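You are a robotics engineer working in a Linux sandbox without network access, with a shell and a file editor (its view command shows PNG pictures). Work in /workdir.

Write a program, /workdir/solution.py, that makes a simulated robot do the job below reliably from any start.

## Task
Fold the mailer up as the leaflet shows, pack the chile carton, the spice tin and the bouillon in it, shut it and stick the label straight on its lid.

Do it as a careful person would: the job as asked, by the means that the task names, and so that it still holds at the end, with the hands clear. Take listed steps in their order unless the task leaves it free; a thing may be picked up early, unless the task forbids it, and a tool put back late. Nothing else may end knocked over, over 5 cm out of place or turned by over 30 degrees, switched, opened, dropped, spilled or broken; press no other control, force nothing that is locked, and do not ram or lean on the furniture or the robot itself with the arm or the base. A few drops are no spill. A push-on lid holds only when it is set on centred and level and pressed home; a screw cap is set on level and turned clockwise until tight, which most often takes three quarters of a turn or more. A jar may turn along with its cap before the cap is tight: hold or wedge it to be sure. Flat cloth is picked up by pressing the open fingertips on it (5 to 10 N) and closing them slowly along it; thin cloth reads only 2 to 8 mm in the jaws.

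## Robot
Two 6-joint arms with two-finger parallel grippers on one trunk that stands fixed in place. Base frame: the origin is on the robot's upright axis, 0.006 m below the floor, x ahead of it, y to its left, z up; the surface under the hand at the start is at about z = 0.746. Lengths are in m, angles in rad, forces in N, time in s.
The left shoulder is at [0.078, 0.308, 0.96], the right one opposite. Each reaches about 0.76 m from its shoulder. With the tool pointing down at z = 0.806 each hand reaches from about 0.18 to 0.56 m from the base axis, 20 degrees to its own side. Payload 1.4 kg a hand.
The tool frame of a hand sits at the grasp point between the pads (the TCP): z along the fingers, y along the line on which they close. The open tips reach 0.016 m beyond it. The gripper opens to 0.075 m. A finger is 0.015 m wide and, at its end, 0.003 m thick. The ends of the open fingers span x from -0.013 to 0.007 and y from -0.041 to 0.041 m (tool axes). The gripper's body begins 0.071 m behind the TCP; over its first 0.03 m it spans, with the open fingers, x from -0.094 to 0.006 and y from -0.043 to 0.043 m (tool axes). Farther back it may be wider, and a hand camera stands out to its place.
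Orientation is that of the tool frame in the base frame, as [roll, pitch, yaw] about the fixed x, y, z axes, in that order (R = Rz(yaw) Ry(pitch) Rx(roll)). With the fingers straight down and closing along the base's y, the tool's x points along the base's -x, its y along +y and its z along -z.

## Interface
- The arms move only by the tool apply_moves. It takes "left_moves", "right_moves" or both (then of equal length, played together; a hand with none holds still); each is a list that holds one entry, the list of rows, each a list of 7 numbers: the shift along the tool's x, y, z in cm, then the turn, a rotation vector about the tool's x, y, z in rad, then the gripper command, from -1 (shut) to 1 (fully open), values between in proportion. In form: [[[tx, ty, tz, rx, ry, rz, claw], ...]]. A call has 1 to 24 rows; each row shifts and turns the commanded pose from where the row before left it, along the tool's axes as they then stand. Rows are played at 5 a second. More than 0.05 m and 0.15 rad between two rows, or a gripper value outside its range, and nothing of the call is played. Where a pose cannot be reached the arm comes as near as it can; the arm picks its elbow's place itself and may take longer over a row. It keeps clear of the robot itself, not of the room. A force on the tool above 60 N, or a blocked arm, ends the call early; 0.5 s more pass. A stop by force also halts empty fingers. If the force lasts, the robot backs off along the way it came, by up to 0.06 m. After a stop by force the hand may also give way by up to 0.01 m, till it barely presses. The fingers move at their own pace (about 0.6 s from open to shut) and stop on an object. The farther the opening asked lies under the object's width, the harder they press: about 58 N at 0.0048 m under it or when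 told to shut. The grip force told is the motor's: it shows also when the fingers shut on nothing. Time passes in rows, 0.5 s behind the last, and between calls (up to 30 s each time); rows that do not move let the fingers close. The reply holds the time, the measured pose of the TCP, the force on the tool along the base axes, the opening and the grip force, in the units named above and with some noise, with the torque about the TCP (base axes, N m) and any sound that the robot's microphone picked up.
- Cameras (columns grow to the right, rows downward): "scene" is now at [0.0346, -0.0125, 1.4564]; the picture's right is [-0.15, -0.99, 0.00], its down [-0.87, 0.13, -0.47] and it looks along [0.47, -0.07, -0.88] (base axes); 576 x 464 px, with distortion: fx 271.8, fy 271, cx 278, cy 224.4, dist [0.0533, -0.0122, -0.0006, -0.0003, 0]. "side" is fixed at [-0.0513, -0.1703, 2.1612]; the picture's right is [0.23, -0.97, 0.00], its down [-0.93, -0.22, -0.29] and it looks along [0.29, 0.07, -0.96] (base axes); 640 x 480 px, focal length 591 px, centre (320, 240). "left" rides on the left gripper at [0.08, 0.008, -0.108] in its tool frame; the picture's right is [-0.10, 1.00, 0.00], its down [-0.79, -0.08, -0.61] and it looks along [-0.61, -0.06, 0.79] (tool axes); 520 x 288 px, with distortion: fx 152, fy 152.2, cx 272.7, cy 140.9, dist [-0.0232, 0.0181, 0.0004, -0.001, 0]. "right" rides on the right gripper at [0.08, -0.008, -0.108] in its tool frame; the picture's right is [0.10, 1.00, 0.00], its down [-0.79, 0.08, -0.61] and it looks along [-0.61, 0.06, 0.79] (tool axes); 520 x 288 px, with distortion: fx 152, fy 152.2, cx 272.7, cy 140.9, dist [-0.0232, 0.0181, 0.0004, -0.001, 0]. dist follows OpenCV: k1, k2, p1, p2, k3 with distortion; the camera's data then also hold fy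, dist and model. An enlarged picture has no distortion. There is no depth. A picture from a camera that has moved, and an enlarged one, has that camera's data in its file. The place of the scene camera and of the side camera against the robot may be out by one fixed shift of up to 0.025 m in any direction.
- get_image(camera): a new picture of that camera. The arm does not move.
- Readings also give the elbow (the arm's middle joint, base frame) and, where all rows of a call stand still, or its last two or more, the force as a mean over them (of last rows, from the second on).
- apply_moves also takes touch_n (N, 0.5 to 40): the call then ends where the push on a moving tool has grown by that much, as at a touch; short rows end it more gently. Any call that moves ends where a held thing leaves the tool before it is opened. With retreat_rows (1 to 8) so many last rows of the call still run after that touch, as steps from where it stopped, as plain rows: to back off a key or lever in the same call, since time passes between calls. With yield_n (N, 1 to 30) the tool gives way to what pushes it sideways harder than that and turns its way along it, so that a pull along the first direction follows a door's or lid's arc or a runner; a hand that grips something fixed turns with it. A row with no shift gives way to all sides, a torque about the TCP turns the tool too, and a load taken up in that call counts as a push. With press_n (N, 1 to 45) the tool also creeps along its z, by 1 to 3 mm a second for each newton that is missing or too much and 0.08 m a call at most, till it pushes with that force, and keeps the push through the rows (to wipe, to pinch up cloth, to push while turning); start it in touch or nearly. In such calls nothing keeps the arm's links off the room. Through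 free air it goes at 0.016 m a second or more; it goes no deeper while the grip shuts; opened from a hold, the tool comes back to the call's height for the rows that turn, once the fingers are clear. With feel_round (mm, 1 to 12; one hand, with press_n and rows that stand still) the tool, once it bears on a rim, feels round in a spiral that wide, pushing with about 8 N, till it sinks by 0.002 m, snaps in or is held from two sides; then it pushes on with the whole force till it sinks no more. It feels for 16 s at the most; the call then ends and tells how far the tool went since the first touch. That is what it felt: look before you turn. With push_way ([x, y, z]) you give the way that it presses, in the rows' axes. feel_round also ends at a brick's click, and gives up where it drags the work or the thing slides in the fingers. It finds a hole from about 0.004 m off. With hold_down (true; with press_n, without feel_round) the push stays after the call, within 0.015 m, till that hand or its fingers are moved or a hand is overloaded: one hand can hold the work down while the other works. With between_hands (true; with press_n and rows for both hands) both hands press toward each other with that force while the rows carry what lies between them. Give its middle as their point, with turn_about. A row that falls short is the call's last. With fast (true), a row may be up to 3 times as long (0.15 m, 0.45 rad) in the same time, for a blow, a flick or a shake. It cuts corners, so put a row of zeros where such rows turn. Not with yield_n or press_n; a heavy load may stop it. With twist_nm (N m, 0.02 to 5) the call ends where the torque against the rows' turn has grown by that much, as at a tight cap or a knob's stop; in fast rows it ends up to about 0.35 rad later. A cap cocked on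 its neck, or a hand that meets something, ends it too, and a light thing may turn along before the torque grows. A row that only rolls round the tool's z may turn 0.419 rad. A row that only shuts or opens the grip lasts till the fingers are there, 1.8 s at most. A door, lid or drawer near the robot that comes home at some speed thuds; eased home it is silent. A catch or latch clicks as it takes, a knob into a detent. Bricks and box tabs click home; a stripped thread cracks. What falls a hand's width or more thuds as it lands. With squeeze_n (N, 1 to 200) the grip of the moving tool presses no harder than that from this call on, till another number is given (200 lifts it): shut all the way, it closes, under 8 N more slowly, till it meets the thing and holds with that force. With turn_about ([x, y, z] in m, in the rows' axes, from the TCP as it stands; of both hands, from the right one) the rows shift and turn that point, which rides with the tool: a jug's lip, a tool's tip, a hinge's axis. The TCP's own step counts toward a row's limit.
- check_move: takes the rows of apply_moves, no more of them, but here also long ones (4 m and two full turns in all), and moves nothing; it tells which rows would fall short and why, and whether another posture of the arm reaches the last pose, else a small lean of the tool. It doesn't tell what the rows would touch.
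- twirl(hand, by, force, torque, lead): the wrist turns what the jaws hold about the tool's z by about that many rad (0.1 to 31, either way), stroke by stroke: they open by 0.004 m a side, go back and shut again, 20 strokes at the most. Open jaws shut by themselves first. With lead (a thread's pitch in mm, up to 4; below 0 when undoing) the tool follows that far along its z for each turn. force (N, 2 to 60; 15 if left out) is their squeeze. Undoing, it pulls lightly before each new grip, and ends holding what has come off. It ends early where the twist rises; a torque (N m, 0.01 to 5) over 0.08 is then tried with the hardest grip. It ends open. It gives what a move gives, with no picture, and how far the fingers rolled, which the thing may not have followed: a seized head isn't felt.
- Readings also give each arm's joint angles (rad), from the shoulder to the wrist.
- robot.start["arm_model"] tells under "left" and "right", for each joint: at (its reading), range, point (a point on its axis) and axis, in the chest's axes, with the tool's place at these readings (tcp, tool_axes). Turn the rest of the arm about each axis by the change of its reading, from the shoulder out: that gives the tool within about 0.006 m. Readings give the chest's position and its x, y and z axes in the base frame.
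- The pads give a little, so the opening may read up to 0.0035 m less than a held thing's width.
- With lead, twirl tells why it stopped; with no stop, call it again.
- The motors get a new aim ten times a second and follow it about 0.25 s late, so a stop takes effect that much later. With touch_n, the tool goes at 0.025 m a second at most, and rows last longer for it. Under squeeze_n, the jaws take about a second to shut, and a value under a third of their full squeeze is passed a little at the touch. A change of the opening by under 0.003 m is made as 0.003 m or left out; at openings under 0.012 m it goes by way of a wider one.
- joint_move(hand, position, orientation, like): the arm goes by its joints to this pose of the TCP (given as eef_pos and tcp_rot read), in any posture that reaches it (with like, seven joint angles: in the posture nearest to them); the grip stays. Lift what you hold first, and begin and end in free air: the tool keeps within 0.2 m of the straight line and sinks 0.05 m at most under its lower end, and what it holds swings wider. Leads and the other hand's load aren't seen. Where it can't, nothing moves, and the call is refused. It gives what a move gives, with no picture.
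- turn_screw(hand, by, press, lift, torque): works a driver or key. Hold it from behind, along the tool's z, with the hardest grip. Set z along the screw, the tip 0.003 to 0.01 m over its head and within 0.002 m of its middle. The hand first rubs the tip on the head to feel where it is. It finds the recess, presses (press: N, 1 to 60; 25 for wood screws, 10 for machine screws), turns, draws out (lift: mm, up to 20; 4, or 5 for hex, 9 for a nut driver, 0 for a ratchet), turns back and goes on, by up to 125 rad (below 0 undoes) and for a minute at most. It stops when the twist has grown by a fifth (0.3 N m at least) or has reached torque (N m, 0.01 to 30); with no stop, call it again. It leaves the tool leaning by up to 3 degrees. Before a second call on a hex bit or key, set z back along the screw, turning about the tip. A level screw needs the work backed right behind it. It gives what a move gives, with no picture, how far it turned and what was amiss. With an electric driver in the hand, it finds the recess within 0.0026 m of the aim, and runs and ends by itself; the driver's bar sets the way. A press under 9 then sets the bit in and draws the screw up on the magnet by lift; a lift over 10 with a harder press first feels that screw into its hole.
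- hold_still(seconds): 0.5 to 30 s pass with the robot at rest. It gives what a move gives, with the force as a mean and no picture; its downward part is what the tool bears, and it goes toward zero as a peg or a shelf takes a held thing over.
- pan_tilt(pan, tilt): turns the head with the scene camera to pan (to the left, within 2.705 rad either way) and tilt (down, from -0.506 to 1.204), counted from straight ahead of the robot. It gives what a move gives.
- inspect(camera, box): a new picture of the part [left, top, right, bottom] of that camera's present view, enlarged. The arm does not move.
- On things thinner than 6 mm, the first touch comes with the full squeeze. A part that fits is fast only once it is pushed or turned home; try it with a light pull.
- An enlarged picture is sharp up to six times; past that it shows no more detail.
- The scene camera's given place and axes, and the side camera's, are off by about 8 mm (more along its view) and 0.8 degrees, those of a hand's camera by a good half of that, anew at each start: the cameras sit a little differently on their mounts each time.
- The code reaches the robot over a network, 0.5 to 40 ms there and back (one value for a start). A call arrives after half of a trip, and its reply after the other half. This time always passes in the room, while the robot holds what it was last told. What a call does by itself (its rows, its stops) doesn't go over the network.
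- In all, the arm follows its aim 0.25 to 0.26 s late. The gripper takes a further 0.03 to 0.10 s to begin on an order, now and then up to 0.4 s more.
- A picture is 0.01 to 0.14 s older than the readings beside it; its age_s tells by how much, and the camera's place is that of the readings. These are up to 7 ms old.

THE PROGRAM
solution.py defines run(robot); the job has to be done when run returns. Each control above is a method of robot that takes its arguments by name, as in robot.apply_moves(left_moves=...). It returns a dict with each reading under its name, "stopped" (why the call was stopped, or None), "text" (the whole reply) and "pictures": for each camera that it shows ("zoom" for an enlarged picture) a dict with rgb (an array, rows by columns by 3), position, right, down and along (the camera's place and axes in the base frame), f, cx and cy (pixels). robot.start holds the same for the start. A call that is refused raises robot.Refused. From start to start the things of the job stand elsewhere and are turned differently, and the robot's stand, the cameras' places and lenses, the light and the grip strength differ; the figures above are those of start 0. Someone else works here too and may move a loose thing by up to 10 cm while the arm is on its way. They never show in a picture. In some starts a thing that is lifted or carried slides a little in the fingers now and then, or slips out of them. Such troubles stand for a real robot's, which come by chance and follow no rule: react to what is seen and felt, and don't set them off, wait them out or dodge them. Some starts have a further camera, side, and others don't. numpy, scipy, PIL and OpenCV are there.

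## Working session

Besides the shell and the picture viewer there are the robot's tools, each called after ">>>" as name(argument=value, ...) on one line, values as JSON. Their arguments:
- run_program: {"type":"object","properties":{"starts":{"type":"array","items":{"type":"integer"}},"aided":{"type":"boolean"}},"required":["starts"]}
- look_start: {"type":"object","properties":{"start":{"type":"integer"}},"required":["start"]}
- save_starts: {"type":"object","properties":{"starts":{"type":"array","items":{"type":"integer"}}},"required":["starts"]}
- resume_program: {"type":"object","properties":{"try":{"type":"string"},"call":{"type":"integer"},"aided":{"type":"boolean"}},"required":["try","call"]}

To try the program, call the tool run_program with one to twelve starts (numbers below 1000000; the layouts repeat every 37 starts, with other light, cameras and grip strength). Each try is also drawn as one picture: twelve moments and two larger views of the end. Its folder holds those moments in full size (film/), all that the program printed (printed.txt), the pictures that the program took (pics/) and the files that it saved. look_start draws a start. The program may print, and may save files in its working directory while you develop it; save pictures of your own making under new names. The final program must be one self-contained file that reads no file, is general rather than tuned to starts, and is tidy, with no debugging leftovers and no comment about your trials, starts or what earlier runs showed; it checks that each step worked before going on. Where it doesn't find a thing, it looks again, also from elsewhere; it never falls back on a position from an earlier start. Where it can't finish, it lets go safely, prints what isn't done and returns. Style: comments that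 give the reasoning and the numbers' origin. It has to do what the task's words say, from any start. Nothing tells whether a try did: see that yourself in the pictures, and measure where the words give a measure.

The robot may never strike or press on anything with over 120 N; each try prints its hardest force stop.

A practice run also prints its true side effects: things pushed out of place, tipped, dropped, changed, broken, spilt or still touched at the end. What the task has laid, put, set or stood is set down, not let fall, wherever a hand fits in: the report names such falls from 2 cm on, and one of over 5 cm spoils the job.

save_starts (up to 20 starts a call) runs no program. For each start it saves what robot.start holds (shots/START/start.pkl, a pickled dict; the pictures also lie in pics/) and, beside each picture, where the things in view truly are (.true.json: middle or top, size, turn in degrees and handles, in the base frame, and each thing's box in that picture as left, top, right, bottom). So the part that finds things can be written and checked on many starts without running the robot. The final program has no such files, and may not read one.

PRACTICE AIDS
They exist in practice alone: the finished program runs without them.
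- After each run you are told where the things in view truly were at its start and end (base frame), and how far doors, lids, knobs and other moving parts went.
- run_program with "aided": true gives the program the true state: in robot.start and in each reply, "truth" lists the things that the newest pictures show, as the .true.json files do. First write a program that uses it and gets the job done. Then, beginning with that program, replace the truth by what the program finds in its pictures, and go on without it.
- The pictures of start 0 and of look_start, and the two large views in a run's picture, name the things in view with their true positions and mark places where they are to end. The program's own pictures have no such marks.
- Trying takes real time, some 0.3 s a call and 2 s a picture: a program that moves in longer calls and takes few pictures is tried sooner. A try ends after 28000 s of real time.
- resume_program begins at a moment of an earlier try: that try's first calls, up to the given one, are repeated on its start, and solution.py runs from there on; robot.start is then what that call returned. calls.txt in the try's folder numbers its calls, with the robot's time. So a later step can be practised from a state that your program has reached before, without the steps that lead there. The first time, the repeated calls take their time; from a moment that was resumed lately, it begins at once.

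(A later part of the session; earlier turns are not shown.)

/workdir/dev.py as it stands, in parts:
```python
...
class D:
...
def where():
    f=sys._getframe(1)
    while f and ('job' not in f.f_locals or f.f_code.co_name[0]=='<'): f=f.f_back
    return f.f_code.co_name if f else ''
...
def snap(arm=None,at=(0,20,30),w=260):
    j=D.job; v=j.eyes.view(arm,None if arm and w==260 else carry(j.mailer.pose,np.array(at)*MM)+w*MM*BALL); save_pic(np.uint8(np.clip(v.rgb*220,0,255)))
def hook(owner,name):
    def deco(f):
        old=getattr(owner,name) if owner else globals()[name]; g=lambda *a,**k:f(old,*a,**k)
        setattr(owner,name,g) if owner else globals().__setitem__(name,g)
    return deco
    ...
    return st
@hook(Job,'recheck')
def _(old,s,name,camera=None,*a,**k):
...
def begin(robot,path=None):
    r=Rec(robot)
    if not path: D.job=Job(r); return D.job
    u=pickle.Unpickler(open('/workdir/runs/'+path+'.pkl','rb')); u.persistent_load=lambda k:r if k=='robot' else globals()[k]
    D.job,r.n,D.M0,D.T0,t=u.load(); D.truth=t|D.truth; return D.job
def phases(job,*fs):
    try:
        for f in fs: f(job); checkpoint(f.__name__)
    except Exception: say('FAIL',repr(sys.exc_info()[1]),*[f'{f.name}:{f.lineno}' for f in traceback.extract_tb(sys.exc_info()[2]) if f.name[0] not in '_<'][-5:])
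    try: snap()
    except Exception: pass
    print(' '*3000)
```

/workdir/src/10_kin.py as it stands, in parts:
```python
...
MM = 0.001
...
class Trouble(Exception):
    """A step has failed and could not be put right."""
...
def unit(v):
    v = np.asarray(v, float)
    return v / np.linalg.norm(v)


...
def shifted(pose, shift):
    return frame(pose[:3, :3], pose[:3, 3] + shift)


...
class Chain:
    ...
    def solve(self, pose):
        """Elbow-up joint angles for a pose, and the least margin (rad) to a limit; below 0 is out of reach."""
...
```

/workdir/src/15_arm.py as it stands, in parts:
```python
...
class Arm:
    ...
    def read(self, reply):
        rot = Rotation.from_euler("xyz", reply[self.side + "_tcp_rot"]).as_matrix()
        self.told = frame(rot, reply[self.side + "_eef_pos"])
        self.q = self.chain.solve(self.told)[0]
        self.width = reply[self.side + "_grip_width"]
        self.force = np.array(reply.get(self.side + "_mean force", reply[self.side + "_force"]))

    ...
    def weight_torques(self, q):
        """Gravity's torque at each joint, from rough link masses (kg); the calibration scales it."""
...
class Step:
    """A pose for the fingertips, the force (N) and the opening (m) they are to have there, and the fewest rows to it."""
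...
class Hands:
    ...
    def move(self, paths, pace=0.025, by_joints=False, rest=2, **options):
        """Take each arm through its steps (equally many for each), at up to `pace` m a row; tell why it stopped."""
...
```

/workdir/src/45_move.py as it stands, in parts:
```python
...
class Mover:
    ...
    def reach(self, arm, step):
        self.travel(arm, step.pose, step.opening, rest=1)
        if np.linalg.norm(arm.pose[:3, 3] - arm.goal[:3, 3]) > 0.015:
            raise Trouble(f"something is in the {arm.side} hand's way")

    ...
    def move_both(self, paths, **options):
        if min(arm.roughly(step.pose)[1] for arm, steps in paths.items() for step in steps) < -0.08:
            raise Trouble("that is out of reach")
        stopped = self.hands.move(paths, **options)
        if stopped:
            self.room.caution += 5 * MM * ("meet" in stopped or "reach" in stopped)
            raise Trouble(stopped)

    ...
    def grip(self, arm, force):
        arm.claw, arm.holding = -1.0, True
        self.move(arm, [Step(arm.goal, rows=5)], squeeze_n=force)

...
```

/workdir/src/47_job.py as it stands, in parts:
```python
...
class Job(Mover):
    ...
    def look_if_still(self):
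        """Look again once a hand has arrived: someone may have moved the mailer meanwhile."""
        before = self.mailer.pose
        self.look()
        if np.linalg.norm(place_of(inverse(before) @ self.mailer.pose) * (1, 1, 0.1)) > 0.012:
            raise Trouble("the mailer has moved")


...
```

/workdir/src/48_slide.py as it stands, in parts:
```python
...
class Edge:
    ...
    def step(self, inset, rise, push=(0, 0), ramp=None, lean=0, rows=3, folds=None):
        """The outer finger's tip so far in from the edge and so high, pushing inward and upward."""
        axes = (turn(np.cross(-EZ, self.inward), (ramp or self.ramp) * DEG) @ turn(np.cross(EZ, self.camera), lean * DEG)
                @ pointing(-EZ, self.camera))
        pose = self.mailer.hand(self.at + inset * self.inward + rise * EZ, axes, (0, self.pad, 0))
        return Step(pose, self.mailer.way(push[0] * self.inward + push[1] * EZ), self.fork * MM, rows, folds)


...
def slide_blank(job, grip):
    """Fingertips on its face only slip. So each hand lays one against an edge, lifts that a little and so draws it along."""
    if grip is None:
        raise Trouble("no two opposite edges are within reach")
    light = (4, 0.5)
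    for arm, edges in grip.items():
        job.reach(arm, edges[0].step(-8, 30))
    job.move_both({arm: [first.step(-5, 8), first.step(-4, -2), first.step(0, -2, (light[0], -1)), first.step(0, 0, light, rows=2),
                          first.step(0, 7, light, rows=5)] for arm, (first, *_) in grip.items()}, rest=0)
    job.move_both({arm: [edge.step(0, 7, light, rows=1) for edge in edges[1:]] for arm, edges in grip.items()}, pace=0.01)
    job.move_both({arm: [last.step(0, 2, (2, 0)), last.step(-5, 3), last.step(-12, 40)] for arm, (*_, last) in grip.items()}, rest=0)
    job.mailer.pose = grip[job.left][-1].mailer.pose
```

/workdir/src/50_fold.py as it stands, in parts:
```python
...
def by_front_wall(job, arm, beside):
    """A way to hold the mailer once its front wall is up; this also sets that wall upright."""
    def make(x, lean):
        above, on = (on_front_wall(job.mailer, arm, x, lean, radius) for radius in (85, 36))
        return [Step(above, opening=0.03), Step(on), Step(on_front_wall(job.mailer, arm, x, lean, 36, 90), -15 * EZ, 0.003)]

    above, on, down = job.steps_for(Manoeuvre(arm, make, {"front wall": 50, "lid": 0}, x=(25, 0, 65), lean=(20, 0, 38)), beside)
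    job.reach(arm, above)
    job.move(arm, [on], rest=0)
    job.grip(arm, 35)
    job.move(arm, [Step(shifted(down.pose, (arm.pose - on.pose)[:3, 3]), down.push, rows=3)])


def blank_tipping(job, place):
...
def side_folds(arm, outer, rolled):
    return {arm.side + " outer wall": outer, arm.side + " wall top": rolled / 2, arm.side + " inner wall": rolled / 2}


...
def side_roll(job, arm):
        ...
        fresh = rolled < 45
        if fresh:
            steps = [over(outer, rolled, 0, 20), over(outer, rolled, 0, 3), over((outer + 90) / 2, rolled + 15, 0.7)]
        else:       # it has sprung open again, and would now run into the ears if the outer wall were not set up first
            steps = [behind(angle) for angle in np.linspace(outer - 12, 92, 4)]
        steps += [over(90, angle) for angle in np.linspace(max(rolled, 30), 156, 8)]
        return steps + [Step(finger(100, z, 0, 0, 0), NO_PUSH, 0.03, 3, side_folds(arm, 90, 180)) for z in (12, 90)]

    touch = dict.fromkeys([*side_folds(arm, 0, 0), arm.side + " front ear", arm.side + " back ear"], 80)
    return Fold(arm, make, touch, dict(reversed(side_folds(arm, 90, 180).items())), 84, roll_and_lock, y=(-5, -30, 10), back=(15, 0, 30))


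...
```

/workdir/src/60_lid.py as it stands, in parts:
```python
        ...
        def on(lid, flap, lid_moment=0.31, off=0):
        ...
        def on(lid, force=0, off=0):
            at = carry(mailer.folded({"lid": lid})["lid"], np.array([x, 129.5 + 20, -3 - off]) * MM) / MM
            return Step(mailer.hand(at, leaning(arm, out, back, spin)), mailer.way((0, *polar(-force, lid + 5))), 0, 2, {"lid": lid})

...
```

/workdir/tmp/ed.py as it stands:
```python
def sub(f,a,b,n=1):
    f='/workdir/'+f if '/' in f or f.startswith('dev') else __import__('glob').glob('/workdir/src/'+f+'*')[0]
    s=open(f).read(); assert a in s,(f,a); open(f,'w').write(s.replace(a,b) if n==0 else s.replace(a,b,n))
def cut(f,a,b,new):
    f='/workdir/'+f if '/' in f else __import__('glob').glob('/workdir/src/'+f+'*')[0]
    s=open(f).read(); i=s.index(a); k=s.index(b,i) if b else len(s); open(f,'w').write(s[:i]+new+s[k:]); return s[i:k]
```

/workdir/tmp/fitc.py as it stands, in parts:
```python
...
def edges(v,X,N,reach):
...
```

```bash
cd /workdir && python3 - <<'E'
exec(open('tmp/ed.py').read())
cut('48','    light = (4, 0.5)','    job.move_both({arm: [edge.step(0, 7','''    light, firsts = (4, 0.5), {arm: edges[0] for arm, edges in grip.items()}
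    for arm, edge in firsts.items():
        job.reach(arm, edge.step(-8, 30))
    job.look_if_still()
    job.move_both({arm: [edge.step(-5, 8), edge.step(-3.5, -2, (0, -2))] for arm, edge in firsts.items()})
    felt = {arm: np.clip((arm.pose - arm.goal)[2, 3] / MM - 2, -3, 2) for arm in grip}
    job.move_both({arm: [edge.step(0, felt[arm] - 2, (5.5, -2)), edge.step(0, felt[arm] - 1, (5.5, -1)), edge.step(0, felt[arm], light, rows=2),
                          edge.step(0, 7, light, rows=5)] for arm, edge in firsts.items()})
    if any((arm.pose - arm.goal)[:3, 3] @ unit(arm.push) > 0.013 for arm in grip):
        raise Trouble("a finger has slipped off the edge")
''')
sub('50',"""    job.move(arm, [Step(shifted(down.pose, (arm.pose - on.pose)[:3, 3]), down.push, rows=3)])
""","""    job.move(arm, [Step(shifted(down.pose, (arm.pose - on.pose)[:3, 3]), down.push, rows=3)])
    job.mailer.angles["front wall"] = 90
""")
sub('50',"dict(reversed(side_folds(arm, 90, 180).items())), 84, roll_and_lock","side_folds(arm, 90, 180), 80, roll_and_lock")
sub('50',"""    touch = dict.fromkeys([*side_folds(arm, 0, 0), arm.side""","""    # Unless the tabs are in their slots, the outer wall springs back to about 50 degrees.
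    touch = dict.fromkeys([*side_folds(arm, 0, 0), arm.side""")
sub('dev.py',"""@hook(Job,'recheck')""","""D.lags={}
@hook(Mover,'travel')
def _(old,s,arm,*a,**k):
    old(s,arm,*a,**k)
    if k.get('rest',0)>=2 and not D.dry: D.lags.setdefault(arm.side,[]).append((arm.chain.solve(arm.command)[0]-arm.q,arm.way,arm.q,arm.weight_torques(arm.q))); pickle.dump(D.lags,open('lags.pkl','wb'))
@hook(Job,'recheck')""")
E
cat > exp/k2.py <<'E'
def run(robot):
    j=begin(robot,'057_start3/calibrate')
    @hook(Mover,'move_both')
    def _(old,s,p,**k):
        old(s,p,**k)
        if where()=='slide_blank' and D.k<4: snap(j.right); snap(at=(160,86,60),w=150)
    phases(j,making_room)
E
./mk exp/k2.py
```

```text
(no output)
```

>>> resume_program(try="057_start3", call=104, aided=true)

```text
start 3: the program ran to its end; ended at 350 s after 112 calls; force stops 0; side effects: none; picture: runs/058_start3/film.png
truly, at the start (base frame, m): mailer middle [0.264, -0.157, 0.743], turned -106.0 degrees; chile carton middle [0.394, 0.353, 0.751], turned 133.0 degrees; mailer inside top [0.268, -0.158, 0.745], turned -106.0 degrees; spice tin middle [0.463, 0.015, 0.75], turned 75.0 degrees; bouillon middle [0.232, -0.517, 0.75], turned -138.0 degrees; label middle [0.369, -0.452, 0.817], turned -81.0 degrees; mailer right outer wall middle [0.226, -0.286, 0.743], turned to 0.0 degrees (shut 90.0, open 0.0); mailer right back ear middle [0.321, -0.308, 0.743], turned to 0.0 degrees (shut 90.0, open 0.0); mailer right wall top middle [0.217, -0.32, 0.743], turned to 0.0 degrees (shut 90.0, open 0.0); mailer right inner wall middle [0.207, -0.352, 0.743], turned to 0.0 degrees (shut 90.0, open 0.0); mailer right front ear middle [0.135, -0.254, 0.743], turned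 to -0.0 degrees (shut 90.0, open 0.0); mailer back wall middle [0.359, -0.184, 0.743], turned to -0.0 degrees (shut 90.0, open 0.0); label feeder middle [0.402, -0.447, 0.779], turned -81.0 degrees; mailer right lid wing middle [0.42, -0.323, 0.743], turned to 0.0 degrees (shut 90.0, open 0.0); mailer front wall middle [0.171, -0.129, 0.743], turned to 0.0 degrees (shut 90.0, open 0.0); mailer lid middle [0.451, -0.212, 0.743], turned to -0.0 degrees (shut 90.0, open 0.0)
truly, at the end (base frame, m): mailer middle [0.217, -0.217, 0.743], turned -94.0 degrees; chile carton middle [0.394, 0.353, 0.751], turned 133.0 degrees; mailer inside top [0.221, -0.217, 0.745], turned -94.0 degrees; spice tin middle [0.522, 0.262, 0.75], turned 175.0 degrees; bouillon middle [0.232, -0.517, 0.75], turned -138.0 degrees; label middle [0.369, -0.452, 0.817], turned -81.0 degrees; mailer right back ear middle [0.303, -0.354, 0.743], turned to 0.1 degrees (shut 90.0, open 0.0); label feeder middle [0.402, -0.447, 0.779], turned -81.0 degrees; mailer right lid wing middle [0.403, -0.347, 0.743], turned to 0.0 degrees (shut 90.0, open 0.0); mailer right outer wall middle [0.206, -0.352, 0.743], turned to 0.2 degrees (shut 90.0, open 0.0); mailer right wall top middle [0.204, -0.386, 0.743], turned to 0.0 degrees (shut 90.0, open 0.0); mailer right inner wall middle [0.201, -0.421, 0.744], turned to 0.0 degrees (shut 90.0, open 0.0); mailer back wall middle [0.314, -0.224, 0.743], turned to -0.0 degrees (shut 90.0, open 0.0); mailer lid middle [0.411, -0.232, 0.743], turned to 0.0 degrees (shut 90.0, open 0.0); mailer tuck flap middle [0.503, -0.239, 0.743], turned to 0.0 degrees (shut 90.0, open 0.0); mailer front wall middle [0.119, -0.21, 0.743], turned to 0.0 degrees (shut 90.0, open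 0.0)
truly, parts that move: mailer right outer wall turns from 90 (shut) to 0 (open) degrees: 0 at the start, 0 to 0.2 on the way, 0.2 at the end; mailer right back ear turns from 90 (shut) to 0 (open) degrees: 0 at the start, 0 to 0.1 on the way, 0.1 at the end; mailer right wall top turns from 90 (shut) to 0 (open) degrees: 0 at the start, 0 to 0 on the way, 0 at the end; mailer right inner wall turns from 90 (shut) to 0 (open) degrees: 0 at the start, 0 to 0 on the way, 0 at the end; mailer right front ear turns from 90 (shut) to 0 (open) degrees: -0 at the start, -0 to -0 on the way, -0 at the end; mailer back wall turns from 90 (shut) to 0 (open) degrees: -0 at the start, -0 to -0 on the way, -0 at the end; mailer right lid wing turns from 90 (shut) to 0 (open) degrees: 0 at the start, 0 to 0.1 on the way, 0 at the end; mailer front wall turns from 90 (shut) to 0 (open) degrees: 0 at the start, 0 to 0 on the way, 0 at the end
```

```bash
cd /workdir && C=5 ./last | grep "slide\|>>\|look\|==\|FAIL" | head -12 | cut -c1-150
```

```text
133 slide_blank l-149,86,2 e-3,-1,1 f-2,1,6 r149,86,2 e3,-1,18 f0,-8,26 |
134 slide_blank l-146,86,11 e22,1,5 f1,2,-2 r146,86,11 e-17,4,10 f1,-1,0 | MAI256,-174,743/-107/0 Lbe1.2
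>> While trying to bring the mailer within reach: a finger has slipped off the edge.
143 slide_blank l-150,86,2 e-2,-4,1 f-1,-1,7 r130,86,2 e5,-1,16 f-2,-6,25 |
144 slide_blank l-146,86,11 e10,-7,-4 f-2,-1,-2 r126,86,11 e3,0,9 f4,-2,7 w72.2/2 | MAI244,-186,743/-103/0 Lbe5
146 slide_blank l-369,146,11 e22,8,8 f1,-4,1 r-112,234,11 e-25,-8,7 f2,-5,1 | MAI242,-187,743/-103/0 Lbe0.4
147 slide_blank l-381,142,44 e2,-1,-2 f0,0,0 r-100,238,44 e-2,-3,-2 f1,-1,-2 |
152 look 0.31 -173.3,127.6/15.8
158 slide_blank l-149,86,2 e-1,-4,1 f-1,0,4 r130,86,2 e3,0,19 f-2,-6,27 |
159 slide_blank l-146,86,11 e6,-7,-4 f-2,0,-2 r127,86,11 e3,2,11 f4,-3,9 | MAI236,-193,743/-101/0 Lbe2.4
161 slide_blank l-374,183,11 e21,7,10 f0,-5,1 r-111,253,11 e-22,-4,7 f3,-4,0 | MAI234,-195,743/-100/0 Lbe1.1
162 slide_blank l-386,180,44 e4,1,-1 f1,0,-2 r-99,256,44 e-1,-1,-3 f0,0,-3 |
```

View /workdir/tmp/a.png

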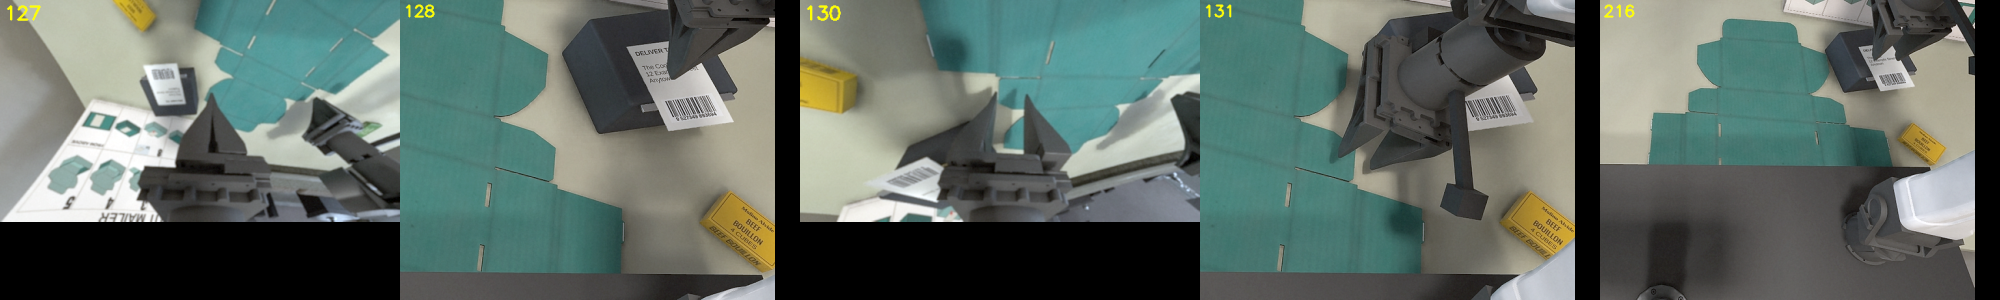

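```bash
cd /workdir && ls && wc -l src/*.py dev.py
```

```text
dev.py
devgeo.py
dry
exp
last
lg
mk
old
pics
runs
shots
sm
solution.py
src
start0
tmp
   130 src/10_kin.py
   234 src/15_arm.py
   139 src/20_see.py
   126 src/25_blank.py
    91 src/30_mailer.py
   162 src/35_plan.py
   186 src/40_eyes.py
   148 src/45_move.py
   176 src/47_job.py
    83 src/48_slide.py
   162 src/49_packs.py
   114 src/49_place.py
   392 src/50_fold.py
   133 src/60_lid.py
    89 src/65_label.py
   151 dev.py
  2516 total
```

```bash
cd /workdir && cat src/48_slide.py && cat exp/full.py exp/k2.py && cat sm lg mk
```

```text
# ------------------------------------------- bringing the blank within reach

class Edge:
    """A place on a free edge of the flat blank. `inward` is square to the edge, `camera` runs along it.
    The hand is open by `fork` mm and leans outward by `ramp` degrees, so that only its outer finger touches."""

    def __init__(self, mailer, at, inward, camera, fork=34, ramp=12):
        self.mailer, self.at, self.inward, self.camera = mailer, np.append(at, 0), unit(inward), unit(camera)
        self.fork, self.ramp = fork, ramp
        self.pad = -np.sign(np.cross(-EZ, self.camera) @ self.inward) * fork / 2      # the outer finger's tool y

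    def step(self, inset, rise, push=(0, 0), ramp=None, lean=0, rows=3, folds=None):
        """The outer finger's tip so far in from the edge and so high, pushing inward and upward."""
        axes = (turn(np.cross(-EZ, self.inward), (ramp or self.ramp) * DEG) @ turn(np.cross(EZ, self.camera), lean * DEG)
                @ pointing(-EZ, self.camera))
        pose = self.mailer.hand(self.at + inset * self.inward + rise * EZ, axes, (0, self.pad, 0))
        return Step(pose, self.mailer.way(push[0] * self.inward + push[1] * EZ), self.fork * MM, rows, folds)


# Places on the outline (mm) that face each other: across the blank, and along it.
ACROSS = [(234.7, -12), (234.7, 12), (162.5, -86), (162.5, 86), (146, 205)]
OPPOSITES = [((-a[0], a[1]), b) for a in ACROSS for b in ACROSS if abs(a[1] - b[1]) < 100] + [
    ((side * a, low), (side * b, high)) for side in (-1, 1)
    for a, low, b, high in ((50, -129.4, 50, 316.9), (130, -125.3, 130, 125.3), (85, -129.4, 130, 125.3), (205, -61.9, 205, 61.9))]
BLANK_MIDDLE = frame(pos=(0, 0.065, 0))


def slide_path(start, end, bulge):
    """Poses for the blank, 25 mm or 6 degrees apart: it turns about its middle, which goes along a bow."""
    a, b = place_of(start @ BLANK_MIDDLE), place_of(end @ BLANK_MIDDLE)
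    change = np.append((b - a)[:2], wrap(b[2] - a[2]))
    count = int(max((np.linalg.norm(change[:2]) + np.linalg.norm(bulge)) / 0.025, abs(change[2]) / 0.1)) + 2
    return [on_table(*(a + t * change + 4 * t * (1 - t) * np.append(bulge, 0)), start[2, 3]) @ inverse(BLANK_MIDDLE)
            for t in np.linspace(0, 1, count)]


def slide_grip(job, path, ignored=()):
    """The way to take the blank that can follow a path farthest: for each arm, an Edge at each pose that it gets to; or None."""
    def follow(arm, at, opposite, camera, fork, ramp):
        inward, edges = np.append(np.subtract(opposite, at), 0), []
        for pose in path:
            edge = Edge(Mailer(pose), at, inward, camera * np.cross(EZ, inward), fork, ramp)
            step = edge.step(-5, 0)
            if arm.roughly(step.pose)[1] < 0.09 or sum((job.strains(arm, [step]) | dict.fromkeys(["arm", *ignored], 0)).values()) > 4:
                break
            edges.append(edge)
        return edges

        apart = [job.strains(job.left, [a.step(12, 0)], beside=[b.step(12, 0)])["arm"] < 4 for a, b in zip(left, right)]
        count = (apart + [False]).index(False)
        return {job.left: left[:count], job.right: right[:count]}

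    best, most = None, 1.2
    for places in OPPOSITES + [pair[::-1] for pair in OPPOSITES]:
        worth = 1 - 1.5 * np.abs(unit(np.subtract(*places))).min()     # a slanting pair may slip
        lefts, rights = ([follow(arm, *ends, camera, *hand) for hand in ((34, 12), (72, 6), (22, 24)) for camera in (1, -1)]
                         for arm, ends in ((job.left, places), (job.right, places[::-1])))
        for left, right in product(lefts, rights):
            if worth * min(len(left), len(right)) > most and worth * len((grip := together(left, right))[job.left]) > most:
                best, most = grip, worth * len(grip[job.left])
    return best


def slide_blank(job, grip):
    """Fingertips on its face only slip. So each hand lays one against an edge, lifts that a little and so draws it along."""
    if grip is None:
        raise Trouble("no two opposite edges are within reach")
    light, firsts = (4, 0.5), {arm: edges[0] for arm, edges in grip.items()}
    for arm, edge in firsts.items():
        job.reach(arm, edge.step(-8, 30))
    job.look_if_still()
    job.move_both({arm: [edge.step(-5, 8), edge.step(-3.5, -2, (0, -2))] for arm, edge in firsts.items()})
    felt = {arm: np.clip((arm.pose - arm.goal)[2, 3] / MM - 2, -3, 2) for arm in grip}
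    job.move_both({arm: [edge.step(0, felt[arm] - 2, (5.5, -2)), edge.step(0, felt[arm] - 1, (5.5, -1)), edge.step(0, felt[arm], light, rows=2),
                          edge.step(0, 7, light, rows=5)] for arm, edge in firsts.items()})
    if any((arm.pose - arm.goal)[:3, 3] @ unit(arm.push) > 0.013 for arm in grip):
        raise Trouble("a finger has slipped off the edge")
    job.move_both({arm: [edge.step(0, 7, light, rows=1) for edge in edges[1:]] for arm, edges in grip.items()}, pace=0.01)
    job.move_both({arm: [last.step(0, 2, (2, 0)), last.step(-5, 3), last.step(-12, 40)] for arm, (*_, last) in grip.items()}, rest=0)
    job.mailer.pose = grip[job.left][-1].mailer.pose


def run(robot):
    phases(begin(robot), survey, calibrate, making_room, front_wall, back_wall, ears, sides, packing, lid_flaps, shutting, labelling)
def run(robot):
    j=begin(robot,'057_start3/calibrate')
    @hook(Mover,'move_both')
    def _(old,s,p,**k):
        old(s,p,**k)
        if where()=='slide_blank' and D.k<4: snap(j.right); snap(at=(160,86,60),w=150)
    phases(j,making_room)
#!/bin/bash
# ./sm [run]: one summary paragraph for each start of the newest run
r=${1:-$(ls -d runs/* | tail -1 | sed 's/runs.//;s/_.*//')}
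for d in runs/${r}_*; do echo "## $d: $(grep "^==\|^>>\|^FAIL\|^place\|^easiest\|strain\|^!!" $d/log.txt | sed 's/^== \([a-z_]*\) call \([0-9]*\).*/[\1 \2]/;s/While trying to //;s/the commanded pose is now the measured one//;s/travel strain/T/' | cut -c1-${W:-130} | uniq | tr '\n' ';' | cut -c1-${N:-1500})"; done
#!/bin/bash
# ./lg start from to : log lines of the newest run of that start between two call numbers
d=$(ls -d runs/*start$1 | tail -1); awk -v a=$2 -v b=${3:-9999} '{for(i=1;i<=2;i++) if($i ~ /^[0-9]+$/){n=$i;break}} n>=a && n<=b' $d/log.txt | cut -c1-${W:-150}
#!/bin/bash
cat src/[0-9]*.py dev.py "$@" > solution.py && python3 -c "import ast;ast.parse(open('solution.py').read())"; rm -f tmp/a.png tmp/b.png
```

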